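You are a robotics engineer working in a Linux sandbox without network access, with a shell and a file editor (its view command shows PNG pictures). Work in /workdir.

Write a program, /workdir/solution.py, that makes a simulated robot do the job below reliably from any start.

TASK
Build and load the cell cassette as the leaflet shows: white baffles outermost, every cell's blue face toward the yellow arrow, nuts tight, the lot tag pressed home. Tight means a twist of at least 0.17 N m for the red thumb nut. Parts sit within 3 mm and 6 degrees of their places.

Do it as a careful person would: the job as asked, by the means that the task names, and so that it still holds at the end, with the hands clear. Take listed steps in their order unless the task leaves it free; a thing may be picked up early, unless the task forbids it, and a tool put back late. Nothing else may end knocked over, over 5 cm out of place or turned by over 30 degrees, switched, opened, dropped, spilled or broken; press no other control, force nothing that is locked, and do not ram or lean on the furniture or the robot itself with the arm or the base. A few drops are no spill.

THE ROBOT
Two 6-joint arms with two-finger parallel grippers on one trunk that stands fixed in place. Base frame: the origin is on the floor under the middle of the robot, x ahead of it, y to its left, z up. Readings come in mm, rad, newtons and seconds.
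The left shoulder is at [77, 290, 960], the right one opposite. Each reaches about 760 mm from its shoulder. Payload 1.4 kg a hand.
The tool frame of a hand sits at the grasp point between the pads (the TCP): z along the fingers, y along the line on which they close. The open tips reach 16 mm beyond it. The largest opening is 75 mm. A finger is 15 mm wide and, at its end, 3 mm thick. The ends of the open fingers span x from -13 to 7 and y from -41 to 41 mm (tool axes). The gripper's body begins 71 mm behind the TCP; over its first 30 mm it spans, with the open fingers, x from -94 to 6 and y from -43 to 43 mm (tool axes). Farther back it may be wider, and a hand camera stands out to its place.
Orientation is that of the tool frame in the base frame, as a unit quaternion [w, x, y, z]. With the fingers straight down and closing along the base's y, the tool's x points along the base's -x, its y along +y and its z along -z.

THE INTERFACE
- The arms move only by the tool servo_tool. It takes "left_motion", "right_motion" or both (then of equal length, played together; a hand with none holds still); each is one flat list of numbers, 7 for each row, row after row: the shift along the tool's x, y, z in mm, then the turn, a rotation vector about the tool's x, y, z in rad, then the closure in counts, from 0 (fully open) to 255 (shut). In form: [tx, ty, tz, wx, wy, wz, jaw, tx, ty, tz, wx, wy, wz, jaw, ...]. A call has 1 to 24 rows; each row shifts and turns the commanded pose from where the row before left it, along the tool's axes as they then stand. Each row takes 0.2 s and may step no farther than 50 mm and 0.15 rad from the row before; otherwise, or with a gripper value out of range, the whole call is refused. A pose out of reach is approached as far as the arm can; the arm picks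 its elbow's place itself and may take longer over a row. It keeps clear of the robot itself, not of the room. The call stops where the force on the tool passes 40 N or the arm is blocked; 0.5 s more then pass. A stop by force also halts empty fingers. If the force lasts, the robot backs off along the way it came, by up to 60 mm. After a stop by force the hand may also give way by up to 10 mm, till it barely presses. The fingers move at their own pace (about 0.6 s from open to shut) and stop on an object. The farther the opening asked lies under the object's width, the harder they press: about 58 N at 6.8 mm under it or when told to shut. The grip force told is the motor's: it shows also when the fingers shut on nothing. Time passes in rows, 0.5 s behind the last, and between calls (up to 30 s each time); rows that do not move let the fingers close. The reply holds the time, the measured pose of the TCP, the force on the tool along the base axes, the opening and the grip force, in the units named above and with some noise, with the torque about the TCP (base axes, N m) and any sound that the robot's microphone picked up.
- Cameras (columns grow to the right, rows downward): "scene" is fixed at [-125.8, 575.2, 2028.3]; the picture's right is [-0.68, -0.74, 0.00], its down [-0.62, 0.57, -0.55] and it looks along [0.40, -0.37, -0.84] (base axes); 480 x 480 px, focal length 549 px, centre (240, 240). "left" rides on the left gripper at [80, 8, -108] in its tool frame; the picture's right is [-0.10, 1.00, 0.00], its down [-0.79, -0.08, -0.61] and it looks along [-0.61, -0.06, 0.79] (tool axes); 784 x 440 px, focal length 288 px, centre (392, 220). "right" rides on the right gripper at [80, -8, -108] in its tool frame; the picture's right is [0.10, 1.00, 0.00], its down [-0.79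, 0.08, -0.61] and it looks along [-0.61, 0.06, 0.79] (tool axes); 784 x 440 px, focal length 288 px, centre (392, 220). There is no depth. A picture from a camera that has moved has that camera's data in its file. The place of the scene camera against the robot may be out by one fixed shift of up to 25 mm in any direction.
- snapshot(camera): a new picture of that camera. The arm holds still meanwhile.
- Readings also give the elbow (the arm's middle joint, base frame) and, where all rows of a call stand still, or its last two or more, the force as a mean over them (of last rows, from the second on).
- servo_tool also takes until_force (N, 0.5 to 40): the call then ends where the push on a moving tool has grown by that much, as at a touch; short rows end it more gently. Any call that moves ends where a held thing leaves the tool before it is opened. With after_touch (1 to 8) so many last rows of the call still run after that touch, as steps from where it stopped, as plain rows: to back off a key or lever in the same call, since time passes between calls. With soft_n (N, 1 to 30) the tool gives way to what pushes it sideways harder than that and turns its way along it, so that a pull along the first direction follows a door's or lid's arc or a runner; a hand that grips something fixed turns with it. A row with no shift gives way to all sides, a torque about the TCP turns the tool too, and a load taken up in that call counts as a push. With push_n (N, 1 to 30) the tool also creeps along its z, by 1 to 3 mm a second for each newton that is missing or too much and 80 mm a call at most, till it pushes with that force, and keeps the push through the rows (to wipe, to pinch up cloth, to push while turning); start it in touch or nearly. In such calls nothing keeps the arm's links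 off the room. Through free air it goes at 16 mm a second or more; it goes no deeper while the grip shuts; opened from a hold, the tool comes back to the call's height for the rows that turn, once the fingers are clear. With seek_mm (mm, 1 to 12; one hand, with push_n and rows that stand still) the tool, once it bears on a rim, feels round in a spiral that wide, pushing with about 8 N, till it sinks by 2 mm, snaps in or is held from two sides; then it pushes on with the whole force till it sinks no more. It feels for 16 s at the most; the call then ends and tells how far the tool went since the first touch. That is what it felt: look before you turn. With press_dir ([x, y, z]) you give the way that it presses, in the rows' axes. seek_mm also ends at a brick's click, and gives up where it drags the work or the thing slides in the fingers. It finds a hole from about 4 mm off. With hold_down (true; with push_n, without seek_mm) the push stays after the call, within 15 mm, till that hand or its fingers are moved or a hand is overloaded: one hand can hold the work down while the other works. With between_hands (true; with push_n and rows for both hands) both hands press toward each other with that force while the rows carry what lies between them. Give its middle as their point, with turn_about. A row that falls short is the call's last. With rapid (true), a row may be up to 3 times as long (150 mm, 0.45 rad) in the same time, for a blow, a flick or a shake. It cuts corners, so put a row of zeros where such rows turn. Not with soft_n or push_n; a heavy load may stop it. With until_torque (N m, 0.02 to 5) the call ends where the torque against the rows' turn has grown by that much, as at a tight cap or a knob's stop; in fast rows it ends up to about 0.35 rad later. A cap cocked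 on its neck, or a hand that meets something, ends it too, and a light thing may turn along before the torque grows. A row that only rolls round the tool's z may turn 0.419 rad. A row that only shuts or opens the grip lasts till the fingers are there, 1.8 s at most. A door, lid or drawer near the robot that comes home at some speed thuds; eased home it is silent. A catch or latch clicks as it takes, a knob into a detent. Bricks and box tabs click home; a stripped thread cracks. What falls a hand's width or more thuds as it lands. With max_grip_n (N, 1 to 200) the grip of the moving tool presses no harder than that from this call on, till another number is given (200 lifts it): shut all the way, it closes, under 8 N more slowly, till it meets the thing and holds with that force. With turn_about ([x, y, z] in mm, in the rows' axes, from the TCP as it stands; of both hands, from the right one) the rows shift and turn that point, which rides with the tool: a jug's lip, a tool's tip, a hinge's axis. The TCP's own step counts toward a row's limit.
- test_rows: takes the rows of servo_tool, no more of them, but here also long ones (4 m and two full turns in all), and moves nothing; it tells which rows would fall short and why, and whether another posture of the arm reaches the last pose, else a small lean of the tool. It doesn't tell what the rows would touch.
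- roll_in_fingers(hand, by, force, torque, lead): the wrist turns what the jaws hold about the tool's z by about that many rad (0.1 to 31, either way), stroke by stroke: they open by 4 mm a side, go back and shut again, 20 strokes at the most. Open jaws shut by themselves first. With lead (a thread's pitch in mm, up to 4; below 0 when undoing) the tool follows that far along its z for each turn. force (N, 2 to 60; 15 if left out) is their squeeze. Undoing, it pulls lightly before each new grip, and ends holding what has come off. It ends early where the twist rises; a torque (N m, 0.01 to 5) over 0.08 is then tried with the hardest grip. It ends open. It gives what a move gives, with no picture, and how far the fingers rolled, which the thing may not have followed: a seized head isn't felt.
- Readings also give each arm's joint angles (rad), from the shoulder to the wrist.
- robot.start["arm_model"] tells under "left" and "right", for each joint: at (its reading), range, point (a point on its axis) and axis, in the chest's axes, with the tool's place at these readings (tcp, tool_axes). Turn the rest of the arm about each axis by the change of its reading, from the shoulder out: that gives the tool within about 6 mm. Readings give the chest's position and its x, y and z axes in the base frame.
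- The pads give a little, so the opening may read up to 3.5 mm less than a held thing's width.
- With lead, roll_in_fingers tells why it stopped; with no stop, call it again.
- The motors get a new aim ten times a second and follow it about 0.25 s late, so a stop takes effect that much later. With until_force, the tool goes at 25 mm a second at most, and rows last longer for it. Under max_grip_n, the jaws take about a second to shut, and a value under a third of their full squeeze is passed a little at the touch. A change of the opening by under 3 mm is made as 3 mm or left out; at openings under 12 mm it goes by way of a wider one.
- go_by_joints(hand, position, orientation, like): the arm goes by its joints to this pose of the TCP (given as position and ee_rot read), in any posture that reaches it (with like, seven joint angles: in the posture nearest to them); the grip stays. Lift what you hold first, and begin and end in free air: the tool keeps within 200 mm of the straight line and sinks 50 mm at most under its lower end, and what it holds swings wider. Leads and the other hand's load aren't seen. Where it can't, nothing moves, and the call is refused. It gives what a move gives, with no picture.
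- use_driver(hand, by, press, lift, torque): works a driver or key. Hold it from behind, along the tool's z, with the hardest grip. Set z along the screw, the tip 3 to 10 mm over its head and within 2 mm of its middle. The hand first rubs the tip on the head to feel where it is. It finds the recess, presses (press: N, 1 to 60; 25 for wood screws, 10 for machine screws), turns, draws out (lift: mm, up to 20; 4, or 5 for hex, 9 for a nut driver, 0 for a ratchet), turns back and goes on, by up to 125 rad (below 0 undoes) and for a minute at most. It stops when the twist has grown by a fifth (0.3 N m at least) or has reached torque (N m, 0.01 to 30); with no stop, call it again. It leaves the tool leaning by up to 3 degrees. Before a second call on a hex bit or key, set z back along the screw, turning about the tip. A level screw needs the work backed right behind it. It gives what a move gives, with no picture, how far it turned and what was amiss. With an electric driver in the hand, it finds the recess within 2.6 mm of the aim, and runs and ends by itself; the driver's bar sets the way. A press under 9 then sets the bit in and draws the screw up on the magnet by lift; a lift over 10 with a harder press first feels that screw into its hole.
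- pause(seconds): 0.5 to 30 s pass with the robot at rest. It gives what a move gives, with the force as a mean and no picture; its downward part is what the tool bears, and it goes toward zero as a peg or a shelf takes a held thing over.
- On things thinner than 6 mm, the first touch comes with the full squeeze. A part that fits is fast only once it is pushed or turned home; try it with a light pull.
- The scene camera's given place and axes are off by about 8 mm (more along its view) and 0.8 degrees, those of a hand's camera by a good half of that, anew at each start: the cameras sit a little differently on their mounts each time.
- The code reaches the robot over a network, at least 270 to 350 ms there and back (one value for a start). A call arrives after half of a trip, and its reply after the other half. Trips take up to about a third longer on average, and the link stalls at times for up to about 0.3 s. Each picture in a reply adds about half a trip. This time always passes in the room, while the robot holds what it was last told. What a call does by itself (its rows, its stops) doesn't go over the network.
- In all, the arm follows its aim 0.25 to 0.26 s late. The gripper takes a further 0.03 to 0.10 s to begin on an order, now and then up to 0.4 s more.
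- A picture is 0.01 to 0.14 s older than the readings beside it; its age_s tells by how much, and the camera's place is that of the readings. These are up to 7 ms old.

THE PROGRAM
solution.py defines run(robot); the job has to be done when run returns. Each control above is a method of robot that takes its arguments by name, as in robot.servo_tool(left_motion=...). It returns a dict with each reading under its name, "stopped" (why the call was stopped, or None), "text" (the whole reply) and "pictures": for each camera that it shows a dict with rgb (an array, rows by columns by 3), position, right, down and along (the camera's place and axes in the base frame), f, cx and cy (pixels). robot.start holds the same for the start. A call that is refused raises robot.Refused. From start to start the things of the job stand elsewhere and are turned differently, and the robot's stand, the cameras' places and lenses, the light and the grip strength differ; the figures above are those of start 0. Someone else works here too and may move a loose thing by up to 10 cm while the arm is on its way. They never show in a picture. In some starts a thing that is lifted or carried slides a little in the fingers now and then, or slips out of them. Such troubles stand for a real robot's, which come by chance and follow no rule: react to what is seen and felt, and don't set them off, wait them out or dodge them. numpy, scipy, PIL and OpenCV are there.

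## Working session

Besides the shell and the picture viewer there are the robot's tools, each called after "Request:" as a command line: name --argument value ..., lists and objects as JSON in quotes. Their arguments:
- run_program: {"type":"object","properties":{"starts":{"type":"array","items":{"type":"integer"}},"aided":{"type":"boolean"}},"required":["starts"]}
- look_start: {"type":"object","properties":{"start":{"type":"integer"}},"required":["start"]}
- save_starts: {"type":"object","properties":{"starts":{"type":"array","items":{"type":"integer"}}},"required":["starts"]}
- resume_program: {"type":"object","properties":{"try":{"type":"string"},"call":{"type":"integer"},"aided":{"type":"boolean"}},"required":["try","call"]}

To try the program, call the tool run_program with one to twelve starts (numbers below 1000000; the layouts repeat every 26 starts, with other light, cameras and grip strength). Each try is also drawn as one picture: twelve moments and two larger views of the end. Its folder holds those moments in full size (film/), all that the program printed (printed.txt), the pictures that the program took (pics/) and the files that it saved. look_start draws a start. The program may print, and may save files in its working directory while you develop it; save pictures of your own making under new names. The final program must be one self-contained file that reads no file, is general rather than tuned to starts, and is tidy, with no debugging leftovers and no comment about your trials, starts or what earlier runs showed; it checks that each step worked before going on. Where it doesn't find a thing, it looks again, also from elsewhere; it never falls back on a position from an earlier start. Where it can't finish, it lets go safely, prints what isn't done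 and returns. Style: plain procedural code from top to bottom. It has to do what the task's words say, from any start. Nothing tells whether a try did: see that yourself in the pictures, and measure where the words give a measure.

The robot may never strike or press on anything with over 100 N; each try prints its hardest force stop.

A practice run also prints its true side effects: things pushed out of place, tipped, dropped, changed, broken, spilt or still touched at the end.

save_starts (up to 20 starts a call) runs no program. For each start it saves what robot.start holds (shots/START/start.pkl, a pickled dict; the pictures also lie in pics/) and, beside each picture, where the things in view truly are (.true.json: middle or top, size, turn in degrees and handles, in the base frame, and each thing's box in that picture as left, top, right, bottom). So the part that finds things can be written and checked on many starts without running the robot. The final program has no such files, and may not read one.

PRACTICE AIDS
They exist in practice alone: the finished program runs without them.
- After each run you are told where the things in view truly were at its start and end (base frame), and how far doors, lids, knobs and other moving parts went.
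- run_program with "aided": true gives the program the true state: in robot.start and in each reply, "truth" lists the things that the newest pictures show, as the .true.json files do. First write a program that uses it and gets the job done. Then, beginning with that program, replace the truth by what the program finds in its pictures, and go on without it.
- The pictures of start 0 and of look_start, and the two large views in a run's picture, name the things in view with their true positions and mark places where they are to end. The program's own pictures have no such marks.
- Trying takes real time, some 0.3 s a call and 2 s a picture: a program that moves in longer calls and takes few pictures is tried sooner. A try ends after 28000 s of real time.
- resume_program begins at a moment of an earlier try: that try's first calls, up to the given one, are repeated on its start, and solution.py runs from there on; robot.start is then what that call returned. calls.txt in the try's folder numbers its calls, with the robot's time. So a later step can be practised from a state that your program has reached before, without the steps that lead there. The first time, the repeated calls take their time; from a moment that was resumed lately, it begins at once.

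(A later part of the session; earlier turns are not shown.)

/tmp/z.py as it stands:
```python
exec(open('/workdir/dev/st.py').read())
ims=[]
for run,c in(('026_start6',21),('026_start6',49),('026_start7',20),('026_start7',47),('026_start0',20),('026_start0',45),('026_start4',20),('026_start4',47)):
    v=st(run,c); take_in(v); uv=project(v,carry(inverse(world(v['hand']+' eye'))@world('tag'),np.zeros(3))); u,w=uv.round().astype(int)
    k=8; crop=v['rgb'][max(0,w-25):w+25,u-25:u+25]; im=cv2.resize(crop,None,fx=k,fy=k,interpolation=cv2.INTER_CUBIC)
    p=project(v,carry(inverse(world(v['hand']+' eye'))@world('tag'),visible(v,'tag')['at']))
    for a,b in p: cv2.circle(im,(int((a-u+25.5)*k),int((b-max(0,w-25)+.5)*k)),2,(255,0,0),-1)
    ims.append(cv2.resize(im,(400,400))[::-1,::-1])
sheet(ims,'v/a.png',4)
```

```bash
cd /workdir && cat src/45_find.py src/55_survey.py
```

```text
# ---------------------------------------------------------------- finding things on the table

def resting(name, rotation):
    """The pose in which a kind of part lies over the origin of a level top, turned like this."""
    points = carry(rotation, np.concatenate(MODELS[name]["solids"]))
    return shift(*-(points.min(0) + points.max(0))[:2] / 2, -points[:, 2].min()) @ rotation


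RESTS = {name: [resting(name, turn(axis, angle * DEG)) for angle in angles] for name, axis, angles in (
    ("tag", Y, (90, 180)), ("nut", Y, (0, 40, 90, 180)), ("comb", X, (0, 90, -90, 180)), ("bar", X, (0, 90)),
    ("end plate", Y, (0, 90, -90)), ("cell", Y, (0, 90, -90)), ("baffle", Y, (0, 90, -90)))}
ROUND = ("tag", "nut")
PLATES = [f"cell {k}" for k in range(1, 8)] + ["baffle 1", "baffle 2"]
CONTENTS = {"rack": {name: shift(PITCH * (k - 4), 0, 8) for k, name in enumerate(PLATES)},
            "stand": {"end plate 1": shift(-27, 0, 8), "end plate 2": shift(27, 0, 8)}}
THINGS = ["base", "rack", "stand", "comb 1", "comb 2", "bar", "nut 1", "nut 2", "tag", "block"]
IN_SLOT = spread((0.3, 1.5, 0.2), (0.1, 0.7, 0.3))
IN_GRIP = spread((1.0, 0.15, 1.0), (0.4, 1.0, 0.4))
SLIP = spread((1.5, 0.25, 1.5), (0.7, 2.3, 0.7))
astray, fallen = set(), set()


def rating(result):
    """The agreement of edges and colours over several things, and the length of their edges in pixels."""
    edges, colours, length = np.array(list(result.values())).T
    return (0.6 * edges + 0.4 * colours) @ length / (length.sum() + 1e-6), length.sum()


def unsettle(view, name, doubt):
    """Allows for a thing having moved in the ways that are open to it, and the camera until it is anchored."""
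    if parent[name] is None:
        loosen_on_table(name, 3 * doubt, 1.5 * doubt)
        loosen(name, spread(2, 2) * doubt * (name in fallen))
        loosen(view["hand"], spread(2, 0.4) * min(doubt, 3) * (not view["anchored"]))
    elif parent[name] in HANDS:
        loosen(name, SLIP * doubt, world(parent[name]))
    else:
        loosen(name, spread(1.2, 1.0) * doubt)


def count_teeth(view, name):
    """A comb's edges fit almost as well one tooth off, so the colours round its ends decide."""
    camera, others = world(view["hand"] + " eye"), set(shape) - {name}
    spots = np.array([(x, -4, 7) for x in range(-147, 148, 2)], float)
    spots = spots[unhidden(name, spots, camera[:3, 3], others)]
    uv = project(view, carry(inverse(camera) @ world(name), spots)).round().astype(int)
    spots, (u, v) = spots[in_picture(view, uv)], uv[in_picture(view, uv)].T
    teal, bare = (view["maps"][8 + COLOURS.index(colour), v, u] == 0 for colour in ("teal", "table"))
    teal &= ~taken_pixels(view, set(shape) - {other for other in others if kind(other) == "comb"})[v, u]
    eye, wrong = carry(inverse(world(name)), camera[:3, 3]), {}
    for step in (0, -PITCH, PITCH):
        covered = behind(shape[name], spots - (step, 0, 0), eye - (step, 0, 0), 0.0)
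        wrong[step] = (covered & bare).sum() + (teal & ~covered).sum() + 4 * bool(step)
    note("  tooth", name, list(wrong.values()))
    local[name] = local[name] @ shift(min(wrong, key=wrong.get))


def confirm(view, name):
    """Fits a thing with what it holds, looking farther off while the fit is poor, and keeps a good result.

    A farther fit must be clearly better. Returns whether the thing is there, or None if too little of it shows.
    """
    start, needed, best = remember(), 0.0, None
    for doubt in (0, 1, 4):
        unsettle(view, name, doubt)
        quality, length = rating(fit(view, with_contents(name)))
        note("  fit", name, doubt, quality, length) if length else 0
        weight = 120 if parent[name] in HANDS else length
        if quality > 0.68 + 0.02 * doubt and length > 25 and weight * (quality - 0.5) > needed:
            needed, best = weight * (quality - 0.47) + 6, remember()
        restore(start)
        if length <= 25 and not doubt:
            return None
        if best and quality > 0.85:
            break
    if best:
        restore(best)
        view["anchored"] |= parent[name] is None and length > 200
        if kind(name) == "comb" and parent[name] != "base":
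            count_teeth(view, name)
    return bool(best)


def taken_pixels(view, but):
    """The part of the picture that known things and the hands take up."""
    mask = np.zeros(view["image"].shape[:2], np.uint8)
    for name in set(shape) - set(but):
        for solid in shape[name]["solids"]:
            points = carry(inverse(world(view["hand"] + " eye")) @ world(name), solid)
            if points[:, 2].min() > 5:
                cv2.fillConvexPoly(mask, cv2.convexHull(project(view, points).round().astype(np.int32)), 1)
    return cv2.dilate(mask, np.ones((3, 3))) > 0


def table_points(view, uv, height):
    """Where the rays through these pixels meet the level planes at these heights."""
    camera = world(view["hand"] + " eye")
    rays = np.c_[(uv - view["centre"]) / view["f"], np.ones(len(uv))] @ camera[:3, :3].T
    return camera[:3, 3] + rays * ((height - camera[2, 3]) / np.minimum(rays[:, 2], -1e-3))[:, None]


def known_edges(view, but):
    """The part of the picture that the hands and the edges of known things take up."""
    mask = np.zeros(view["image"].shape[:2], np.uint8)
    for name in set(shape) - {but} - astray:
        sample, seen = visible(view, name), inverse(world(view["hand"] + " eye")) @ world(name)
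        ends = [project(view, carry(seen, sample["at"] + k * sample["along"])) for k in (-0.5, 0.5)]
        cv2.polylines(mask, list(np.stack(ends, 1).round().astype(np.int32)), False, 1, 3)
    return (mask > 0) | taken_pixels(view, set(shape) - set(family(view["hand"])))


def likely_poses(view, sample, taken, near, within, loose):
    """The few poses near a place in which the samples best explain the free pixels.

    They stand on the table, or if loose, they may also be higher and tilted.
    """
    back, rots, ats = inverse(world(view["hand"] + " eye")), [], []
    sample, count = thinned(sample, 160), 20000 if loose else 3000
    for colour in np.unique(sample["paint"]):
        pixels = np.argwhere((view["maps"][8 + colour] == 0) & ~taken)[:, ::-1]
        at = table_points(view, pixels, TABLE + sample["at"][:, 2].mean() + 35 * loose)
        usable = (at[:, 0] > 150) & (at[:, 0] < 800) & (abs(at[:, 1]) < 750) & (norm(at[:, :2] - near) < within + 130)
        for to_leaflet, *_ in state["leaflet"] * loose:
            usable &= carry(to_leaflet, table_points(view, pixels, TABLE))[:, 0] < -5
        pixels = pixels[usable]
        if len(pixels) > 5:
            rot = Rotation.from_rotvec(np.outer(rng.uniform(-math.pi, math.pi, count), UP)) \
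                * Rotation.from_rotvec(rng.normal(size=(count, 3)) * rng.uniform(0, 0.7 * loose, (count, 1)))
            probes = rot.apply(rng.choice(sample["probes"][sample["paint"] == colour], count))
            rots.append(rot.as_matrix())
            z = TABLE + loose * (rng.uniform(-30, 80, count).clip(0) - (rots[-1][:, 2] @ sample["at"].T).min(1).clip(None, 0))
            ats.append(table_points(view, rng.choice(pixels, count), z + probes[:, 2]) - probes)
    if not rots:
        return []
    rots, ats = np.concatenate(rots), np.concatenate(ats)
    radius = norm(sample["at"][:, :2]).max()
    size = max(0.06 * radius, 2.5) * (1 + loose)
    for count in (80, 60) * loose + (40, 24, 12, 8, 5):
        score, best = closeness(view, sample, back[:3, :3] @ rots, carry(back, ats), max(1.5, 0.6 * size), taken), []
        score -= 0.005 * (TABLE - ats[:, 2] - (rots[:, 2] @ sample["at"].T).min(1)).clip(0)
        while len(best) < count and score.max() > 0:
            best.append(k := score.argmax())
            score[norm(ats - ats[k]) + 0.7 * radius * norm(rots - rots[k], (1, 2)) < 6 + 0.08 * radius] = 0
        poses = [frame(rots[k], ats[k]) for k in best]
        steps = rng.normal(size=(len(best), 60, 6)) * size * (1, 1, loose, loose / radius, loose / radius, 1 / radius)
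        steps[:, 0] = 0
        rots = Rotation.from_rotvec(steps[..., 3:].reshape(-1, 3)).as_matrix() @ np.repeat(rots[best], 60, 0)
        ats = (ats[best, None] + steps[..., :3]).reshape(-1, 3)
        size *= 0.65
    return poses + [pose @ turn(Z, math.pi) for pose in poses[:2]]


def depth_in_others(name):
    """How deep a thing is believed to be in the table or in other things; below zero if it touches none."""
    points = carry(world(name), shape[name]["skin"])
    depths = [TABLE - points[:, 2].min()]
    others = [(inverse(world(other)), shape[other]["boxes"]) for other in set(shape) - set(family(name)) - astray]
    for back, boxes, *_ in others + state["leaflet"]:
        near = carry(back, points)[:, None]
        depths.append(np.minimum(near - boxes[:, 0], boxes[:, 1] - near).min(-1).max())
    return max(depths)


def stands_free(view, name):
    """The share of bare table among the free pixels just round a thing."""
    outline = taken_pixels(view, set(shape) - set(family(name))).astype(np.uint8)
    ring = (cv2.dilate(outline, np.ones((9, 9))) > cv2.dilate(outline, np.ones((5, 5)))) & ~taken_pixels(view, ())
    return (view["maps"][8 + COLOURS.index("table")][ring] < 1.2).mean() if ring.any() else 0.0


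def right_way_up(name):
    """Of the poses in which a part looks the same, takes the one that its grasps are made for."""
    up = world(name)[2]
    if kind(name) in ROUND:
        relabel(name, turn(Z, math.atan2(-up[1], -up[0])))
    elif kind(name) in ("cell", "baffle", "bar") and up[2] < 0:
        relabel(name, shift(z=shape[name]["high"][2]) @ turn(X, math.pi))


def try_pose(view, name, pose, loose, arms):
    """Fits a thing from a guess at its pose. Returns the quality and the length of its edges that show, in mm.

    A fallen part must show a broad side and rest on something; to that end it is moved along the line of sight.
    """
    eye, extent = view["hand"] + " eye", np.sort(shape[name]["high"] - shape[name]["low"])
    for _ in range(1 + 2 * loose):
        put(name, None, pose, spread(4, 5) * loose)
        tie(name, eye, arms)
        loosen_on_table(name, 4, 500 / norm(extent))
        quality, length = rating(fit(view, with_contents(name)))
        sight, depth = world(eye)[:3, 3] - middle(name), depth_in_others(name) * (name in fallen)
        if abs(depth) < 3 or quality < 0.7:
            break
        pose = shift(*sight / norm(sight) * np.clip(depth, -20, 20)) @ world(name)
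    scale = norm(sight) / view["f"]
    if name in fallen:
        area = taken_pixels(view, set(shape) - {name}).sum() * scale ** 2
        quality *= area > 0.4 * extent[1] * extent[2] and -norm(sight) / 30 < depth < norm(sight) / 50
    return quality, length * scale


def find(view, name, within=np.inf):
    """Searches the picture for a thing on the table, with what it holds, this far from where it was.

    A part that has fallen may lie on any side, and also on top of other things.
    """
    known, memory, holder = name in shape, remember(), parent.get(name)
    if not known:
        add(name, None, np.eye(4))
        for part, pose in CONTENTS.get(name, {}).items():
            add(part, name, pose, IN_SLOT)
    names, before, facing = with_contents(name), world(name)[:2, 3], world(name)[:3, 0] * known
    rests = RESTS[kind(name)] if name in fallen or name == "tag" else [np.eye(4)]
    parent[name] = None
    fresh, best, arms = remember(), (0.0, None), arm_jacobians()
    for loose in (False, True)[:1 + (name in fallen)]:
        restore(fresh)
        local[name] = shift(z=-5000)
        taken = known_edges(view, name) if loose else taken_pixels(view, names)
        for rest in rests:
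            restore(fresh)
            local[name] = rest
            sample = gathered(np.eye(4), {n: exposed(n, (0, 0, 1e6), names) for n in names})
            sample["paint"][sample["paint"] == COLOURS.index("grey")] = COLOURS.index("white")
            for pose in likely_poses(view, sample, taken, before, within, loose):
                if norm(before - pose[:2, 3]) > within:
                    continue
                restore(fresh)
                quality, length = try_pose(view, name, pose @ rest, loose, arms)
                share, free = length / norm(sample["along"]).sum(), 0.7 if loose else stands_free(view, name)
                note("find", name, loose, middle(name), quality, share, free)
                score = quality + 0.3 * free + 0.2 * min(share, 1) + 0.01 * world(name)[:3, 0] @ facing
                if quality > 0.8 and share > 0.45 and free > 0.65 and score > best[0]:
                    best = score, remember()
    if best[1]:
        restore(best[1])
        right_way_up(name)
    elif known:
        parent[name] = holder
        restore(memory)
    else:
        restore(fresh)
        for n in names:
            del shape[n]
    return bool(best[1])


def with_contents(name):
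    return [name] + [n for n in family(name) if n != name]


def take_in(view):
    """Sets the camera by the known things in its picture, the clearest first. Returns what was confirmed."""
    roots = [name for name in shape if parent[name] is None and name not in astray]
    eye = world(view["hand"] + " eye")[:3, 3]
    roots.sort(key=lambda name: -len(visible(view, name)["at"]) / norm(world(name)[:3, 3] - eye))
    return {name: confirm(view, name) for name in roots}


def white_feet(view):
    """Where something white that is no part seems to stand on the table, as the leaflet does."""
    white = (view["maps"][8 + COLOURS.index("white")] == 0) & ~taken_pixels(view, ())
    white = cv2.morphologyEx(white.astype(np.uint8), cv2.MORPH_OPEN, np.ones((5, 5))) > 0
    feet = table_points(view, np.argwhere(white & (view["maps"][8 + COLOURS.index("table")] < 4))[:, ::-1], TABLE)
    return feet[(feet[:, 0] > 560) & (feet[:, 0] < 900) & (abs(feet[:, 1]) < 450), :2]


def count_blue(view):
    """For both faces of the plate in each slot of the rack: how many spots look blue, and how many show."""
    tally, camera = np.zeros((9, 2, 2)), world(view["hand"] + " eye")
    eye = carry(inverse(world("rack")), camera[:3, 3])
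    for slot, (face, k) in itertools.product(range(9), enumerate((-1, 1))):
        spots = np.array(list(itertools.product([PITCH * (slot - 4) + 4.5 * k], range(-54, 55, 9), range(30, 67, 4))))
        if (eye - spots[0])[0] * k > 0.2 * norm(eye - spots[0]):
            spots = spots[unhidden("rack", spots, camera[:3, 3], shape)]
            uv = project(view, carry(inverse(camera) @ world("rack"), spots)).round().astype(int)
            u, v = uv[in_picture(view, uv)].T
            tally[slot, face] = (view["maps"][8 + COLOURS.index("blue"), v, u] < 1.2).sum(), len(u)
    return tally


def sort_plates(tally):
    """The seven plates with a blue face are the cells. Returns whether the colours were clear."""
    blue = tally[..., 0] / (tally[..., 1] + 5)
    order = np.argsort(-blue.max(1))
    note("blue", blue.T.ravel())
    for name, slot in zip(PLATES, order):
        put(name, "rack", shift(PITCH * (slot - 4), 0, 8) @ turn(Z, math.pi * blue[slot].argmax()), IN_SLOT)
    return blue[order[6]].max() > 2 * blue[order[7]].max() + 0.1


# ---------------------------------------------------------------- looking round

LOOKOUTS = [(270, 90, 980, -10, 5), (450, 180, 980, -5, 25), (300, 340, 990, 0, 5), (400, 480, 980, -10, 20)]


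def picture(robot, hand):
    """A picture of a hand's camera, taken again if the arm was still moving, with the hand and its opening."""
    for _ in range(3):
        shot = robot.snapshot(camera=hand)["pictures"][hand]
        if stride(camera_pose(hand, shot) @ inverse(listed_mount[hand]), forward(hand, joints[hand])) < 3:
            break
        note("RETAKE", stride(camera_pose(hand, shot) @ inverse(listed_mount[hand]), forward(hand, joints[hand])))
        rest(robot, hand)
    return hand, shot, opening[hand]


def near_lookout(hand, lookout, scatter):
    poses = [mirrored(hand, *lookout + d * scatter) for d in rng.uniform(-1, 1, (20, 5)) * (30, 70, 15, 25, 8)]
    return next((pose for pose in poses if leeway(joints_for(hand, pose)) > 0), mirrored(hand, *lookout))


def fit_fingers(view):
    """Finds a camera's mount from the open fingers in its picture: the best of several fits."""
    start, results = remember(), []
    for _ in range(4):
        restore(start)
        results.append((rating(fit(view, [view["hand"] + " finger a", view["hand"] + " finger b"]))[0], remember()))
    restore(max(results, key=lambda result: result[0])[1])
    note("fingers", view["hand"], [round(float(r[0]), 2) for r in results])


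def wake(robot):
    """Sets up both arms and their cameras."""
    for hand in HANDS:
        tool, first = read_pose(robot.start, hand), robot.start["pictures"][hand]
        listed_shift[hand] = first["position"] - carry(tool, (80, 8 * SIDE[hand], -108))
        listed_mount[hand] = inverse(tool) @ camera_pose(hand, first)
        add_hand(hand)
    read(robot.start)
    for hand in HANDS:
        lose_aim(hand)
        closure[hand] = 0.0
        fit_fingers(make_view(hand, robot.start["pictures"][hand], opening[hand]))


def find_missing(view):
    take_in(view)
    for name in THINGS:
        if name not in shape and (name == "base" or "base" in shape):
            find(view, name)


def place_leaflet(feet):
    """The leaflet as obstacles: it leans back from the longest straight row of its feet."""
    strips = [feet[abs(feet[:, 1] - y) < 10] for y in range(-440, 441, 20)]
    row = np.array([np.median(strip, 0) @ (1, 1j) for strip in strips if len(strip) > 12])
    rows = [row[abs(((row - a) * abs(b - a) / (b - a)).imag) < 5] for a, b in itertools.combinations(row, 2)]
    if not rows:
        return []
    a, *_, b = max(rows, key=len)
    return [obstacle(on_table(a.real, a.imag, np.angle(b - a) - math.pi / 2) @ turn(Y, 0.2),
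                     np.array([[(-3, -20, 0), (120, abs(b - a) + 20, 400)]]))]


def review(shots):
    """Fits the pictures once more, now that the errors of the arms are roughly known."""
    recentre()
    feet, tally = [np.zeros((0, 2))], np.zeros((9, 2, 2))
    for shot in shots:
        view = make_view(*shot)
        if any(take_in(view).values()):
            feet.append(white_feet(view))
            tally += count_blue(view)
        trace(view, "review")
    read(state["reply"])
    state["leaflet"] = place_leaflet(np.concatenate(feet))
    return sort_plates(tally)


def level(name, pose):
    """The level frame on the table under a thing, whose x runs along its longest side."""
    sides = pose[:2, :3] * (shape[name]["high"] - shape[name]["low"])
    return on_table(*pose[:2, 3], math.atan2(*sides[::-1, norm(sides, 0).argmax()]))


def footprint(name, poses, margin=0.0):
    """The four corners of the patch of table that a thing covers, with all it holds, at one or many like poses."""
    first = poses.reshape(-1, 4, 4)[0]
    rest = inverse(level(name, first)) @ first
    points = np.concatenate([carry(rest @ inverse(world(name)) @ world(part), np.concatenate(shape[part]["solids"]))
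                             for part in family(name)])
    (x0, y0, _), (x1, y1, _) = points.min(0) - margin, points.max(0) + margin
    corners = np.array([(x0, y0, 0, 1), (x1, y0, 0, 1), (x1, y1, 0, 1), (x0, y1, 0, 1)])
    return np.swapaxes(poses @ inverse(rest) @ corners.T, -1, -2)[..., :2]


def survey(robot):
    """Looks over the table with both hands, and again from other places while something is missing.

    The patch that the things span, and a hand's width at its sides, is noted as safe table.
    """
    shots = []
    for attempt, hand in itertools.product(range(4), HANDS):
        park(robot, OTHER[hand])
        set_jaws(robot, hand, 0)
        for lookout in LOOKOUTS:
            travel(robot, hand, near_lookout(hand, lookout, attempt > 0))
            shots.append(picture(robot, hand))
            find_missing(make_view(*shots[-1]))
            if len(shots) >= 2 * len(LOOKOUTS) and all(name in shape for name in THINGS) and review(shots):
                corners = np.concatenate([footprint(name, world(name)) for name in THINGS])
                state["table"], state["rack"] = (corners.min(0) - (0, 80), corners.max(0) + (0, 80)), world("rack")
                return
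    raise RuntimeError("not found: " + (", ".join(name for name in THINGS if name not in shape) or "seven blue faces"))
```

```bash
cd /workdir && cat lg.sh; for k in 8 11 13 22 5 21 25 14 1 3 20 23; do echo "== $k"; grep -E "DROPPING|SOUGHT|HANDOVER|SKIP|TROUBLE|RAKE|STOPOVER|DRAGGED|POOR" runs/030_start$k/log.txt | cut -c1-110 | head -60; done | wc -l; for k in 21; do grep -nE "nut|NUT|TROUBLE|SOUGHT" runs/030_start$k/log.txt | cut -c1-150 | tail -50; done
```

```text
#!/bin/bash
# lg.sh run [from] [to]: log without fit/find lines
awk -v a=${2:-0} -v b=${3:-99999} '$1>=a && $1<=b' runs/$1/log.txt | grep -v -e ' fit ' -e ' find ' | sed -E 's/ +/ /g; s/\[ /[/g; s/np.int64//g' | cut -c1-${W:-150}
484
4640:1129 2718.7   fit nut 2 0 0.03 206.35
4641:1129 2718.7   fit nut 2 1 0.05 204.87
4642:1129 2718.7   fit nut 2 4 0.14 189.88
4643:1129 2718.7 SOUGHT nut 2 False
4647:1131 2726.4   fit nut 2 0 0.03 207.6
4648:1131 2726.4   fit nut 2 1 0.03 207.6
4649:1131 2726.4   fit nut 2 4 0.33 235.68
4650:1131 2726.4 SOUGHT nut 2 False
4654:1134 2736.3   fit nut 2 0 0.08 68.65
4655:1134 2736.3   fit nut 2 1 0.07 82.18
4656:1134 2736.3   fit nut 2 4 0.05 112.74
4660:1134 2736.3 find nut 2 False [496.24 218.91 747.  ] 0.0 0.0 0.0
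4661:1134 2736.3 find nut 2 False [496.04 219.53 747.  ] 0.0 0.0 0.0
4662:1134 2736.3 find nut 2 False [496.23 219.38 747.  ] 0.0 0.0 0.0
4663:1134 2736.3 find nut 2 False [495.97 218.95 747.  ] 0.0 0.0 0.0
4664:1134 2736.3 find nut 2 False [497.14 219.37 747.  ] 0.0 0.0 0.0
4665:1134 2736.3 find nut 2 False [496.24 218.91 747.  ] 0.0 0.0 0.0
4666:1134 2736.3 find nut 2 False [496.04 219.53 747.  ] 0.0 0.0 0.0
4667:1134 2736.3 find nut 2 False [493.51 225.77 749.57] 0.0 0.0 0.0
4668:1134 2736.3 find nut 2 False [486.43 222.64 749.57] 0.0 0.0 0.0
4669:1134 2736.3 find nut 2 False [483.53 303.81 749.57] 0.62 1.17 0.38
4670:1134 2736.3 find nut 2 False [481.47 226.24 749.57] 0.0 0.0 0.0
4671:1134 2736.3 find nut 2 False [493.27 228.97 749.57] 0.0 0.0 0.0
4672:1134 2736.3 find nut 2 False [486.26 225.85 749.57] 0.0 0.0 0.0
4673:1134 2736.3 find nut 2 False [495.23 217.63 752.5 ] 0.0 0.0 0.0
4674:1134 2736.3 find nut 2 False [475.31 278.64 752.51] 0.6 1.24 0.0
4675:1134 2736.3 find nut 2 False [472.23 280.61 752.5 ] 0.53 1.27 0.0
4676:1134 2736.3 find nut 2 False [496.43 214.36 752.5 ] 0.0 0.0 0.0
4677:1134 2736.3 find nut 2 False [495.23 217.63 752.5 ] 0.0 0.0 0.0
4678:1134 2736.3 find nut 2 False [470.19 286.51 752.51] 0.56 1.56 0.0
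4679:1134 2736.3 find nut 2 True [494.52 230.92 745.21] 0.0 0.0 0.7
4680:1134 2736.3 find nut 2 True [493.88 226.76 748.61] 0.0 0.0 0.7
4681:1134 2736.3 find nut 2 True [494.49 223.05 751.88] 0.0 0.0 0.7
4682:1134 2736.3 find nut 2 True [493.17 191.23 780.37] 0.0 0.0 0.7
4683:1134 2736.3 find nut 2 True [494.52 230.92 745.21] 0.0 0.0 0.7
4684:1134 2736.3 find nut 2 True [492.39 223.44 751.  ] 0.0 0.0 0.7
4685:1134 2736.3 find nut 2 True [491.97 224.13 748.12] 0.0 0.0 0.7
4686:1134 2736.3 find nut 2 True [495.98 221.86 753.18] 0.0 0.0 0.7
4687:1134 2736.3 find nut 2 True [498.03 217.77 757.02] 0.0 0.0 0.7
4688:1134 2736.3 find nut 2 True [491.6  226.56 750.92] 0.0 0.0 0.7
4689:1134 2736.3 find nut 2 True [490.69 227.07 748.13] 0.0 0.0 0.7
4690:1134 2736.3 find nut 2 True [501.93 227.54 753.31] 0.0 0.0 0.7
4691:1134 2736.3 find nut 2 True [495.93 216.04 752.86] 0.0 0.0 0.7
4692:1134 2736.3 find nut 2 True [494.81 230.61 749.09] 0.0 0.0 0.7
4693:1134 2736.3 find nut 2 True [488.97 229.21 750.7 ] 0.0 0.0 0.7
4694:1134 2736.3 find nut 2 True [495.51 218.32 749.72] 0.0 0.0 0.7
4695:1134 2736.3 find nut 2 True [501.93 227.54 753.31] 0.0 0.0 0.7
4696:1134 2736.3 find nut 2 True [495.93 216.04 752.86] 0.0 0.0 0.7
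4697:1134 2736.3 SOUGHT nut 2 False
4698:1134 2736.3 CHECKPOINT nut 2 wall 4004 cpu 589
```

```bash
cd /workdir && W=150 ./lg.sh 030_start21 | grep -nE "TRANSFER nut 2" ; W=150 ./lg.sh 030_start21 | awk '/TRANSFER nut 2/{f=1} f' | grep -v "SOUGHT" | head -70
```

```text
700:909 1958.4 TRANSFER nut 2 right [-114. 0. 86.] [0.75 0.16 -0.64]
755:1016 2328.2 TRANSFER nut 2 left [-114. 0. 86.] [0.3 0.15 -0.94]
772:1046 2435.1 TRANSFER nut 2 left [-114. 0. 86.] [0. -0. -1.]
790:1078 2547.1 TRANSFER nut 2 left [-114. 0. 86.] [0.23 -0.11 -0.97]
806:1107 2646.4 TRANSFER nut 2 left [-114. 0. 86.] [0.26 0.07 -0.96]
909 1958.4 TRANSFER nut 2 right [-114. 0. 86.] [0.75 0.16 -0.64]
913 1968.8 arrive right [-0.76 -2.75 -0.04 0.69 9.48 -3.17]
914 1971.3 arrive right [0.44 -0.08 0.31 -0.25 4.54 3.56]
916 1974.2 at grasp nut 2 [0.94 -0.75 -0.96 0.07 0.26 -0.24] [0.3, -0.3, -0.1]
917 1975.6 shut 23.6
919 1977.6 in hand [-0.92 0.01 0.5 -0.04 0.23 0.04]
921 1983.8 TRUE nut 2 [-116.2 0.2 122. ] err [0.7 -1. 0.6] tilt 0
923 1990.3 TRUE nut 2 [-116.2 0.2 120. ] err [0.4 -0.5 -0.2] tilt 1
923 1990.3 side view nut 2 True 327.27
924 1994.9 arrive right [-0.34 0.64 -0.74 0.98 -2.9 -2.38]
925 1994.9 TRUE nut 2 [-114.2 1.1 111. ] err [0.6 -0.3 -0.5] tilt 0
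925 1994.9 hover nut 2 [-0.77 0.4 17.48]
928 1999.0 TRUE nut 2 [-114.2 1.1 107. ] err [2.3 -8.6 -0.3] tilt 1
928 1999.0 down nut 2 [8.1 2.24 13.72] [-1.3, -0.1, 3.1]
930 2007.2 jiggled nut 2 [-1.88 -0. 16.89]
934 2011.1 TRUE nut 2 [-118.6 9.4 105. ] err [2.5 -8.8 -1. ] tilt 5
934 2011.1 down nut 2 [-0.65 -2.19 11.03] [-1.3, -0.3, 2.3]
935 2011.1 TRUE nut 2 [-118.6 9.4 105. ] err [2.5 -8.7 -0.9] tilt 5
935 2011.1 side view nut 2 False 330.32
937 2021.7 jiggled nut 2 [-5.26 0.56 6.96]
940 2024.3 TRUE nut 2 [-114.2 15.1 99. ] err [3. -8.5 -0.6] tilt 5
940 2024.3 down nut 2 [-6.66 2.72 5.39] [0.7, 1.5, 1.3]
945 2031.4 TRUE nut 2 [-114.9 19.2 85. ] err [0.8 -19.3 13. ] tilt 24
949 2045.6 TRUE nut 2 [-114.9 19.2 85. ] err [0.9 -19.5 13. ] tilt 24
951 2051.3 TRUE nut 2 [-114.9 19.2 85. ] err [0.9 -19.5 13. ] tilt 24
954 2061.3 TRUE nut 2 [-114.9 19.2 85. ] err [0.9 -19.6 13. ] tilt 24
954 2061.3 CHECKPOINT nut 2 wall 3361 cpu 313
974 2140.0 CHECKPOINT nut 2 wall 3429 cpu 342
984 2207.2 RAKE nut 2 None left [606.94 149.97 758.47] [0.2 -0.59 -0.78] [592.68 191.47] [587.36 206.97]
989 2227.2 TROUBLE nut 2 is not where it was
990 2232.4 CHECKPOINT nut 2 wall 3528 cpu 392
1016 2328.2 CHECKPOINT nut 2 wall 3624 cpu 432
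1016 2328.2 TRANSFER nut 2 left [-114. 0. 86.] [0.3 0.15 -0.94]
1018 2336.7 TROUBLE nut 2 is not where it was
1019 2340.5 CHECKPOINT nut 2 wall 3631 cpu 433
1046 2435.1 CHECKPOINT nut 2 wall 3722 cpu 472
1046 2435.1 TRANSFER nut 2 left [-114. 0. 86.] [0. -0. -1.]
1049 2445.1 TROUBLE nut 2 is not where it was
1050 2448.8 CHECKPOINT nut 2 wall 3732 cpu 474
1078 2547.1 CHECKPOINT nut 2 wall 3826 cpu 513
1078 2547.1 TRANSFER nut 2 left [-114. 0. 86.] [0.23 -0.11 -0.97]
1080 2551.6 TROUBLE nut 2 is not where it was
1081 2557.4 CHECKPOINT nut 2 wall 3833 cpu 515
1107 2646.4 CHECKPOINT nut 2 wall 3918 cpu 553
1107 2646.4 TRANSFER nut 2 left [-114. 0. 86.] [0.26 0.07 -0.96]
1109 2652.0 TROUBLE nut 2 is not where it was
1110 2656.8 CHECKPOINT nut 2 wall 3925 cpu 555
1134 2736.3 CHECKPOINT nut 2 wall 4004 cpu 589
```

```bash
cd /workdir && awk '$1>=921 && $1<=945' runs/030_start21/log.txt | grep -v " find " | sed -E 's/ +/ /g' | cut -c1-140 | grep -vE "fit (comb|bar|rack|stand|block|tag|nut 1)" | head -60; cat z.py | head -50; cat dev/hooks.py
```

```text
921 1983.8 fit base 0 0.88 3264.08
921 1983.8 fit nut 2 0 0.78 224.61
921 1983.8 fit nut 2 1 0.86 235.62
921 1983.8 TRUE nut 2 [-116.2 0.2 122. ] err [ 0.7 -1. 0.6] tilt 0
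923 1990.3 fit base 0 0.82 2395.49
923 1990.3 fit base 1 0.83 2394.53
923 1990.3 fit base 4 0.82 2389.68
923 1990.3 fit nut 2 0 0.89 61.39
923 1990.3 TRUE nut 2 [-116.2 0.2 120. ] err [ 0.4 -0.5 -0.2] tilt 1
923 1990.3 side view nut 2 True 327.27
924 1994.9 arrive right [-0.34 0.64 -0.74 0.98 -2.9 -2.38]
925 1994.9 fit base 0 0.94 3429.18
925 1994.9 fit nut 2 0 0.81 217.65
925 1994.9 fit nut 2 1 0.72 228.56
925 1994.9 fit nut 2 4 0.82 263.78
925 1994.9 TRUE nut 2 [-114.2 1.1 111. ] err [ 0.6 -0.3 -0.5] tilt 0
925 1994.9 hover nut 2 [-0.77 0.4 17.48]
928 1999.0 fit base 0 0.92 3371.06
928 1999.0 fit nut 2 0 0.81 217.7
928 1999.0 fit nut 2 1 0.79 233.71
928 1999.0 fit nut 2 4 0.89 270.69
928 1999.0 TRUE nut 2 [-114.2 1.1 107. ] err [ 2.3 -8.6 -0.3] tilt 1
928 1999.0 down nut 2 [ 8.1 2.24 13.72] [-1.3, -0.1, 3.1]
930 2007.2 jiggled nut 2 [-1.88 -0. 16.89]
934 2011.1 fit base 0 0.95 2967.87
934 2011.1 fit nut 2 0 0.76 269.3
934 2011.1 fit nut 2 1 0.77 269.67
934 2011.1 fit nut 2 4 0.76 272.31
934 2011.1 TRUE nut 2 [-118.6 9.4 105. ] err [ 2.5 -8.8 -1. ] tilt 5
934 2011.1 down nut 2 [-0.65 -2.19 11.03] [-1.3, -0.3, 2.3]
935 2011.1 fit base 0 0.84 2229.62
935 2011.1 fit base 1 0.84 2238.87
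935 2011.1 fit base 4 0.84 2250.08
935 2011.1 fit nut 2 0 0.63 45.32
935 2011.1 fit nut 2 1 0.62 67.63
935 2011.1 fit nut 2 4 0.41 108.93
935 2011.1 TRUE nut 2 [-118.6 9.4 105. ] err [ 2.5 -8.7 -0.9] tilt 5
935 2011.1 side view nut 2 False 330.32
937 2021.7 jiggled nut 2 [-5.26 0.56 6.96]
940 2024.3 fit base 0 0.94 3696.98
940 2024.3 fit nut 2 0 0.77 247.34
940 2024.3 fit nut 2 1 0.79 247.61
940 2024.3 fit nut 2 4 0.8 239.55
940 2024.3 TRUE nut 2 [-114.2 15.1 99. ] err [ 3. -8.5 -0.6] tilt 5
940 2024.3 down nut 2 [-6.66 2.72 5.39] [0.7, 1.5, 1.3]
945 2031.4 fit base 0 0.85 2717.29
945 2031.4 fit nut 2 0 0.53 286.48
945 2031.4 fit nut 2 1 0.51 283.01
945 2031.4 fit nut 2 4 0.69 209.49
945 2031.4 TRUE nut 2 [-114.9 19.2 85. ] err [ 0.8 -19.3 13. ] tilt 24
"""z.py half-width thing run:call ... -> v/a.png: overlays cropped round a thing (call a-b = all; RAW=1 without dots)"""
exec(open('/workdir/dev/st.py').read())
from PIL import Image,ImageDraw
h=int(sys.argv[1]); name=sys.argv[2]; fs=[]
for a in sys.argv[3:]:
    if ':' in a: r,a=a.split(':')
    have=sorted(int(f[-8:-4]) for f in glob.glob(f'runs/{r}/ov_*.jpg'))
    if '-' in a: lo,hi=map(int,a.split('-')); fs+=[(r,k) for k in have if lo<=k<=hi]
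    else: fs.append((r,min(have,key=lambda k:abs(k-int(a)))))
c=min(int(os.environ.get('C',4)),len(fs)); w=int(os.environ.get('S',1600//max(c,2))); hh=h*3//4; t=w*hh//h
W=Image.new('RGB',(c*w,t*((len(fs)+c-1)//c)))
for i,(r,a) in enumerate(fs):
    v=st(r,a); n=held.get(v['hand']) or list(held.values())[0] if name=='held' else name
    u=project(v,carry(inverse(world(v['hand']+' eye')),middle(n))); cx,cy=int(1568-2*u[0]),int(880-2*u[1])
    im=Image.open(f'runs/{r}/ov_{a:04d}.jpg') if not os.environ.get('RAW') else Image.fromarray(overlay(v,v['rgb'],[]))
    im=im.crop((cx-h,cy-hh,cx+h,cy+hh)).resize((w,t),Image.LANCZOS); ImageDraw.Draw(im).text((4,2),f"{r[9:]}:{a} {v['hand']}",fill=(255,255,0))
    W.paste(im,((i%c)*w,(i//c)*t))
W.save('v/a.png'); print([a for r,a in fs])


# DEV
import pickle, time, os
_t0=time.time(); _last=[0]; CAP=3200; STEPCAP=700
_log=open('log.txt','w'); _n=[0]; _calls=[0]
np.set_printoptions(precision=2,suppress=True,linewidth=200)
def note(*a):
    print(_calls[0],state.get('reply',{}).get('time_s'),*[round(float(x),2) if isinstance(x,(float,np.floating)) else x for x in a],file=_log,flush=True)
_EXTRA=('mounted','astray','done','home','fallen')
_DICTS=('parent','local','place_in_state','arm_error','joints','seen_from','table_colour','listed_mount','listed_shift','aim','meant','taut','droop','closure','opening','held')
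def _dump():
    g=globals(); d={k:dict(g[k]) for k in _DICTS}; d['shape']=list(shape)
    d['state']={k:(v if k!='reply' else {a:b for a,b in v.items() if a not in('pictures','arm_model')}) for k,v in state.items() if k not in('view','truth')}
    for k in _EXTRA: d[k]=g[k]
    return d
def _load(d):
    g=globals()
    if 'left body' not in shape:
        listed_mount.update(d['listed_mount'])
        for h in HANDS: add_hand(h)
    keep={n:(parent[n],local[n]) for n in shape if n not in d['parent'] and kind(n) not in MODELS}
    for k in _DICTS: g[k].clear(); g[k].update(d.get(k,{h:np.zeros(3) for h in HANDS}))
    for n in list(shape):
        if n not in d['shape'] and n not in keep: del shape[n]
    for n in d['shape']:
        if n not in shape: shape[n]=MODELS[kind(n)]
    state.clear(); state['snapped']=False; state['leaflet']=place_leaflet(np.float64(d.get('leaflet',[])).reshape(-1,2)); state.update(d['state']); spoilt.clear()
    for n in keep: put(n,*keep[n])
    for k in g.get('_EXTRA',()):
        g[k].clear(); (g[k].extend if isinstance(g[k],list) else g[k].update)(d.get(k,()))
def checkpoint(label):
    note('CHECKPOINT',label,'wall',int(time.time()-_t0),'cpu',int(time.process_time())); _last[0]=state['reply']['time_s']; pickle.dump(_dump(),open(f'cp_{_calls[0]:04d}_{label.replace(" ","")}.pkl','wb'))
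_mv=make_view
def make_view(hand,pic,width):
    import gzip
    d=_dump(); d['pic']={k:v for k,v in pic.items() if k!='rgb'}; d['args']=(hand,width)
    if _calls[0] not in _n:
        with gzip.open(f'st_{_calls[0]:04d}_{hand}.gz','wb',1) as f: pickle.dump(d,f)
    _n.append(_calls[0])
    v=_mv(hand,pic,width); v['rgb']=pic['rgb']; v['call']=_calls[0]; return v
_TN={'cell':'solar','baffle':'baffle','end plate':'end plate','comb':'comb','bar':'bar','nut':'nut','tag':'tag'}
def _truth():
    T=state.get('truth') or []
    if isinstance(T,dict): T=T.get('things') or sum([v if isinstance(v,list) else [] for v in T.values()],[])
    b=[t for t in T if t['name']=='cassette base']
    if b: state['tb']=b[0]
    if 'tb' not in state or 'base' not in shape: return
    b=state['tb']; B=on_table(*b['centre'][:2],b['yaw']*DEG)@shift(13)
    for n in shape:
        if kind(n) in _TN and (parent[n] in HANDS or parent[n]=='base' and n not in done):
            me=carry(inverse(world('base')),middle(n)); c=[(carry(inverse(B),t['centre']),t) for t in T if _TN[kind(n)] in t['name']]
            if c:
                p,t=min(c,key=lambda c:norm(c[0]-me))
                if norm(p[:2])<200 and norm(p-me)<40: note('   TRUE',n,p.round(1),'err',(me-p).round(1),'tilt',t.get('tilt'))
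def trace(view,label=''):
    try: _truth()
    except Exception as e: note('truth?',repr(e))
    im=cv2.resize(view['rgb'],None,fx=2,fy=2,interpolation=cv2.INTER_CUBIC); im=(255*(im/max(1,np.percentile(view['rgb'],99.5))).clip(0,1)**.7).astype(np.uint8)
    for i,n in enumerate(n for n in shape if n.split()[0] not in HANDS):
        uv=project(view,carry(inverse(world(view['hand']+' eye'))@world(n),visible(view,n)['at']))
        for u,v in uv: cv2.circle(im,(int(((u+.5)*2-.5)*16),int(((v+.5)*2-.5)*16)),14,[(255,0,0),(0,255,0),(255,0,255)][i%3],-1,cv2.LINE_AA,4)
    im=im[::-1,::-1,::-1].copy(); cv2.putText(im,f"{view['call']} {view['hand']} {label}",(8,30),0,1,(0,255,255),2)
    cv2.imwrite(f"ov_{view['call']:04d}.jpg",im,[cv2.IMWRITE_JPEG_QUALITY,85])
class _R:
    def __init__(s,r): s.r=r; s.start=r.start; s.Refused=r.Refused
    def __getattr__(s,k):
        def f(**kw):
            o=getattr(s.r,k)(**kw); _calls[0]+=1
            if o.get('time_s',0)>min(CAP,_last[0]+STEPCAP): raise SystemError('dev cap')
            if o.get('truth'): state['truth']=o['truth']
            extra=[l for l in o['text'].split('\n') if 'reach' in l or l and not l.startswith(('left','right','chest','time_s','truth','stops so far'))]
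            if extra and k!='snapshot': note('TEXT',k,' | '.join(extra)[:400])
            return o
        return f
```

```bash
cd /workdir && cat src/40_vision.py
```

```text
# ---------------------------------------------------------------- pictures

def camera_pose(hand, picture):
    u, _, v = np.linalg.svd(np.array([picture["right"], picture["down"], picture["along"]]).T)
    return frame(u @ v, picture["position"] - listed_shift[hand])


def distances(mask):
    return cv2.distanceTransform((~mask).astype(np.uint8), cv2.DIST_L2, 3).clip(0, 1000)


def learn_table_colour(view):
    """The bare table has the commonest of the bright colours in the work area."""
    spots = np.array(list(itertools.product(range(340, 640, 8), range(-480, 480, 8), [TABLE])))
    uv = project(view, carry(inverse(world(view["hand"] + " eye")), spots)).astype(int)
    uv = uv[in_picture(view, uv)]
    pixels = view["image"][uv[:, 1], uv[:, 0]]
    pixels = pixels[pixels[:, 1:].min(1) > 0.6 * np.percentile(pixels[:, 1:].min(1), 95)]
    table_colour[view["hand"]] = np.median(pixels[pixels[:, 2] >= pixels[:, 0]], 0)


def colour_masks(view):
    """Sorts the pixels by their colour against that of the table, in the order of COLOURS."""
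    c = np.log((view["image"] + 8) / (table_colour[view["hand"]] + 8))
    light, warm, green = c.mean(2), c[..., 0] - c[..., 2], c[..., 1] - (c[..., 0] + c[..., 2]) / 2
    bare = (abs(warm) < 0.12) & (abs(green) < 0.07) & (light > -0.6)
    nearby = [cv2.blur(cv2.blur(layer.astype(np.float32), (81, 81)), (81, 81)) for layer in (light * bare, bare)]
    light = light - nearby[0] / (nearby[1] + 0.01)
    neutral = (warm > 0.1) & (warm < 0.75) & (abs(green) < 0.2)
    return [(light < -0.75) | (neutral & (light < -0.08)), neutral & (light > -0.08), (green > 0.2) & (warm < 0.1),
            (warm > 0.65) & (green < -0.17), (warm > 0.9) & (green > 0.2),
            (light < -0.4) & (warm < 0.05) & (green < -0.05), bare, neutral]


def make_view(hand, picture, width):
    """Takes in a picture: the distance of each pixel to edges of eight directions and to each colour."""
    image = cv2.GaussianBlur(picture["rgb"].astype(np.float32), (0, 0), 0.7)
    view = {"hand": hand, "image": image, "width": width, "f": picture["f"], "anchored": False,
            "centre": np.array([picture["cx"], picture["cy"]]) - 0.5,
            "joints": backward(hand, camera_pose(hand, picture) @ inverse(listed_mount[hand]))}
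    stand_at(view)
    if hand not in table_colour:
        learn_table_colour(view)
    view["floor"] = 0.35 * float(table_colour[hand].mean())
    scale = (1 / (cv2.blur(image.mean(2), (5, 5)) + view["floor"]))[..., None] / 4
    gx, gy = cv2.Sobel(image, cv2.CV_32F, 1, 0) * scale, cv2.Sobel(image, cv2.CV_32F, 0, 1) * scale
    view["faint"] = max(0.03, 3 * float(np.median(np.sqrt((gx ** 2 + gy ** 2).sum(2)))))
    edges = cv2.Canny((gx * 4000).astype(np.int16), (gy * 4000).astype(np.int16),
                      2400 * view["faint"], 4000 * view["faint"], L2gradient=True) > 0
    angle = np.arctan2(2 * (gx * gy).sum(2), (gx ** 2 - gy ** 2).sum(2))[edges]
    maps = []
    for k in range(8):
        alike = edges.copy()
        alike[edges] = abs(wrap(angle - k * math.pi / 4)) < 0.75
        maps.append(distances(alike))
    view["maps"] = np.array(maps + [distances(mask) for mask in colour_masks(view)])
    return view


def stand_at(view):
    """Puts the arm where it took the picture. Its unmodelled error fades as the posture changes."""
    hand = view["hand"]
    kept = math.exp(-norm(view["joints"] - seen_from.get(hand, 9)) / 0.6)
    part = place_in_state[hand]
    state["cov"][part, :] *= kept
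    state["cov"][:, part] *= kept
    local[hand] = twist(untwist(local[hand]) * kept)
    loosen(hand, ARM_MISFIT * math.sqrt(1.02 - kept ** 2))
    seen_from[hand] = view["joints"]
    set_joints(hand, view["joints"])
    set_opening(hand, view["width"])


def project(view, points):
    return points[..., :2] / np.maximum(points[..., 2:], 5) * view["f"] + view["centre"]


def tangents(points, along):
    t = along[..., :2] * points[..., 2:] - points[..., :2] * along[..., 2:]
    return t / (norm(t)[..., None] + 1e-9)


def in_picture(view, uv, border=4):
    height, width = view["image"].shape[:2]
    return (uv[..., 0] > border) & (uv[..., 0] < width - border - 1) & (uv[..., 1] > border) \
        & (uv[..., 1] < height - border - 1)


def behind(body, points, eye, margin):
    """Which points a model hides from the eye, all in the model's frame."""
    hidden = np.zeros(len(points), bool)
    with np.errstate(divide="ignore", invalid="ignore"):
        ends = (np.array([body["low"] - 2, body["high"] + 2])[:, None] - points) / (eye - points)
        near = np.flatnonzero(np.maximum(ends.min(0).max(1), 0) < np.minimum(ends.max(0).min(1), 1))
        points = points[near]
        for planes in body["planes"] if len(near) else ():
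            rate = planes[:, :3] @ (eye - points).T
            t = (margin - planes[:, 3:] - planes[:, :3] @ points.T) / rate
            hidden[near] |= np.where(rate < 0, t, 0).max(0).clip(0) < np.where(rate >= 0, t, 1).min(0).clip(None, 1)
    return hidden


def unhidden(name, points, eye, blockers):
    """The indices of those points of a thing that none of the blockers hides from the point eye."""
    k, pose = np.arange(len(points)), world(name)
    for other in blockers:
        if len(k):
            back = inverse(world(other))
            k = k[~behind(shape[other], carry(back @ pose, points[k]), carry(back, eye), -0.05 if other == name else 0.7)]
    return k


def exposed(name, eye, blockers, view=None):
    """The edge samples of a thing that show from the point eye, and the colour probes beside them."""
    m, pose = shape[name], world(name)
    rays = carry(inverse(pose), eye) - m["at"]
    facing = (m["normals"] * rays[:, None]).sum(2) / norm(rays)[:, None]
    k = np.flatnonzero(np.where(m["smooth"], facing.prod(1) < 0, facing.max(1) > 0))
    if view:
        points = carry(inverse(world(view["hand"] + " eye")) @ pose, m["at"][k])
        k = k[(points[:, 2] > 15) & in_picture(view, project(view, points))]
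    k = k[unhidden(name, m["at"][k], eye, blockers)]
    painted = (m["paint"][k] >= 0) & (facing[k] > 0.33)
    probes = m["probes"][k][painted]
    shown = unhidden(name, probes, eye, blockers)
    return {"at": m["at"][k], "along": m["along"][k], "probes": probes[shown], "paint": m["paint"][k][painted][shown]}


def visible(view, name):
    return exposed(name, world(view["hand"] + " eye")[:3, 3], shape, view)


def closeness(view, sample, rots, ats, blur, ignored=None):
    """For many poses in the camera's frame: how near the samples fall to fitting edges and colours."""
    rots = rots.transpose(0, 2, 1).astype(np.float32)
    points = sample["at"].astype(np.float32) @ rots + ats[:, None].astype(np.float32)
    t = tangents(points, sample["along"].astype(np.float32) @ rots)
    direction = np.round(np.arctan2(t[..., 0], -t[..., 1]) * 8 / math.pi).astype(int) % 8
    probes = sample["probes"].astype(np.float32) @ rots + ats[:, None].astype(np.float32)
    scores = []
    for where, layer in ((points, direction), (probes, 8 + sample["paint"])):
        if where.shape[1]:
            uv = project(view, where).round().astype(int)
            usable = in_picture(view, uv, 0)
            u, v = uv[..., 0] * usable, uv[..., 1] * usable
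            if ignored is not None:
                usable &= ~ignored[v, u]
            scores.append(np.where(usable, 1 / (1 + (view["maps"][layer, v, u] / blur) ** 2), 0.3).mean(1))
    return np.mean(scores, 0)


def thinned(sample, count):
    edge = rng.permutation(len(sample["at"]))[:count]
    probe = rng.permutation(len(sample["paint"]))[:count // 2]
    return {key: values[edge if key in ("at", "along") else probe] for key, values in sample.items()}


def gathered(pose, samples):
    """The samples of several things in one frame."""
    parts = []
    for name, s in samples.items():
        m = inverse(pose) @ world(name)
        parts.append((carry(m, s["at"]), s["along"] @ m[:3, :3].T, carry(m, s["probes"]), s["paint"]))
    return dict(zip(("at", "along", "probes", "paint"), map(np.concatenate, zip(*parts))))


def search(view, sample, seen, cov):
    """The twist within the uncertainty cov that lays the samples best onto the picture."""
    values, vectors = np.linalg.eigh(cov)
    root = vectors * np.sqrt(values.clip(0))
    sample = thinned(sample, 240)
    start = project(view, carry(seen, sample["at"]))
    reach = math.sqrt(sum(np.median(norm(project(view, carry(seen @ twist(c), sample["at"])) - start)) ** 2
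                          for c in root.T))
    count = int(min(1200, 100 + 50 * reach))
    best, size = np.zeros((1, 6)), 1.2
    while size * reach > 0.7:
        draws = np.r_[best, best[rng.integers(len(best), size=count)] + size * rng.normal(size=(count, 6))]
        steps = draws @ root.T
        score = closeness(view, sample, seen[:3, :3] @ Rotation.from_rotvec(steps[:, 3:]).as_matrix(),
                          carry(seen, steps[:, :3]), max(1.5, 0.3 * size * reach)) - 0.003 * (draws ** 2).sum(1)
        best = draws[np.argsort(-score)[:count // 16]]
        size *= 0.65
    return root @ best[0]


def edge_offsets(view, uv, t, reach):
    """Looks across each projected edge for the nearest good step in the picture: offset, strength and contrast.

    Blur moves a step toward its darker side by about a pixel times the contrast; that is taken off.
    """
    n = np.c_[-t[:, 1], t[:, 0]]
    s = np.arange(-2 * reach - 1.5, 2 * reach + 1.6, 0.5)
    strip = 0
    for aside in (-1.2, 0, 1.2):
        at = ((uv + aside * t)[:, None] + s[:, None] * n[:, None]).astype(np.float32)
        strip = strip + cv2.remap(view["image"], at, None, cv2.INTER_LINEAR, borderMode=cv2.BORDER_REPLICATE) / 3
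    rise = norm(strip[:, 4:] - strip[:, :-4])
    strength = rise[:, 1:-1] / (strip[:, 3:-3].mean(2) + view["floor"]) / view["faint"]
    peak = (rise[:, 1:-1] > rise[:, :-2]) & (rise[:, 1:-1] >= rise[:, 2:]) & (strength > 0.8)
    merit = peak * np.sqrt(strength) * np.exp(-0.5 * (s[3:-3] / reach) ** 2)
    i, j = np.arange(len(uv)), merit.argmax(1)
    a, b, c = rise[i, j], rise[i, j + 1], rise[i, j + 2]
    before, after = strip[i, j].mean(1), strip[i, j + 6].mean(1)
    contrast = (before - after) / (before + after + 10)
    return s[j + 3] + 0.25 * (a - c) / np.minimum(a - 2 * b + c, -1e-6) - contrast, strength[i, j] * peak[i, j], contrast


def evidence(view, sample, seen, reach):
    """What the edges say about a thing's pose: information matrix, pull, and how well they agree.

    The edges of the worst of the three directions count for half of that, so that a shift along a
    long thing shows. Blur lets a thing look a little larger or smaller, so its size tells its
    distance only roughly.
    """
    points, along = carry(seen, sample["at"]), sample["along"] @ seen[:3, :3].T
    uv, t = project(view, points), tangents(points, along)
    length = norm(project(view, points + along) - uv)
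    offset, strength, contrast = edge_offsets(view, uv, t, reach)
    n = np.c_[-t[:, 1], t[:, 0]]
    pull = np.c_[n, -(n * points[:, :2]).sum(1) / points[:, 2]] * view["f"] / points[:, 2:] @ seen[:3, :3]
    jac = np.c_[pull, np.cross(sample["at"], pull)]
    weight = np.minimum(length / 12, 1) * np.minimum(strength / 3, 1) / (1 + (offset / (0.6 * reach)) ** 2) ** 2 / 0.3
    met, axis = length * ((strength > 0) & (abs(offset) < 1.1)), abs(sample["along"]).argmax(1)
    agree = (met.sum() / length.sum() + ((np.bincount(axis, met) + 13) / (np.bincount(axis, length) + 15)).min()) / 2
    swell = (n * (uv - uv.mean(0))).sum(1) / (norm(uv - uv.mean(0)).mean() + 1)
    jac = np.c_[jac, 0.25 * swell, 0.4 * contrast]
    info, pull = jac.T @ (jac * weight[:, None]), jac.T @ (weight * offset)
    gain = info[:6, 6:] @ np.linalg.inv(info[6:, 6:] + np.eye(2))
    return info[:6, :6] - gain @ info[6:, :6], pull[:6] - gain @ pull[6:], agree, length.sum()


def fit(view, names):
    """Fits things that move together, the first leading, and updates the state.

    Returns for each: the share of its edges that are met, that of its colours, and its edges' length.
    """
    hand = view["hand"]
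    eye = hand + " eye"
    result = {name: (0.0, 0.0, 0.0) for name in names}
    sample = gathered(world(names[0]), {name: visible(view, name) for name in names})
    if len(sample["at"]) < 8:
        return result
    cov = state["cov"]
    a = sensitivity(names[0], eye, arm_jacobians())
    doubt = a @ cov @ a.T + np.diag(spread(0.05, 0.01) ** 2)
    moved = cov @ a.T @ np.linalg.solve(doubt, search(view, sample, inverse(world(eye)) @ world(names[0]), doubt))
    nudge(moved)
    for i, reach in enumerate((3.0, 2.2, 1.6, 1.2, 1.2)):
        if i in (0, 3):
            samples = {name: s for name in names for s in [visible(view, name)] if len(s["at"]) > 3}
            arms = arm_jacobians()
            slopes = {name: sensitivity(name, eye, arms) for name in samples}
        info, pull = np.zeros_like(cov), np.zeros(len(cov))
        for name, s in samples.items():
            seen = inverse(world(eye)) @ world(name)
            h, g, agree, length = evidence(view, s, seen, reach)
            info += slopes[name].T @ h @ slopes[name]
            pull += slopes[name].T @ g
            uv = project(view, carry(seen, s["probes"])).round().astype(int)
            k = in_picture(view, uv, 0)
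            shaded = np.where(s["paint"][k] == COLOURS.index("white"), COLOURS.index("grey"), s["paint"][k])
            coloured = (view["maps"][8 + shaded, uv[k, 1], uv[k, 0]] < 1.2).mean() if k.sum() > 3 else agree
            result[name] = (agree, coloured, length)
        used = np.flatnonzero(info.any(0))
        info = info[np.ix_(used, used)]
        gain = cov[:, used] @ np.linalg.inv(np.eye(len(used)) + info @ cov[np.ix_(used, used)])
        step = gain @ (pull[used] + info @ moved[used]) - moved
        nudge(step)
        moved += step
    cov = cov - gain @ info @ cov[used]
    state["cov"] = (cov + cov.T) / 2
    return result
```

```bash
cd /workdir && export OMP_NUM_THREADS=1 OPENBLAS_NUM_THREADS=1; C=3 S=480 python z.py 130 "nut 2" 030_start21:921 925 928 934 940 945
```

```text
[921, 925, 928, 934, 940, 945]
```

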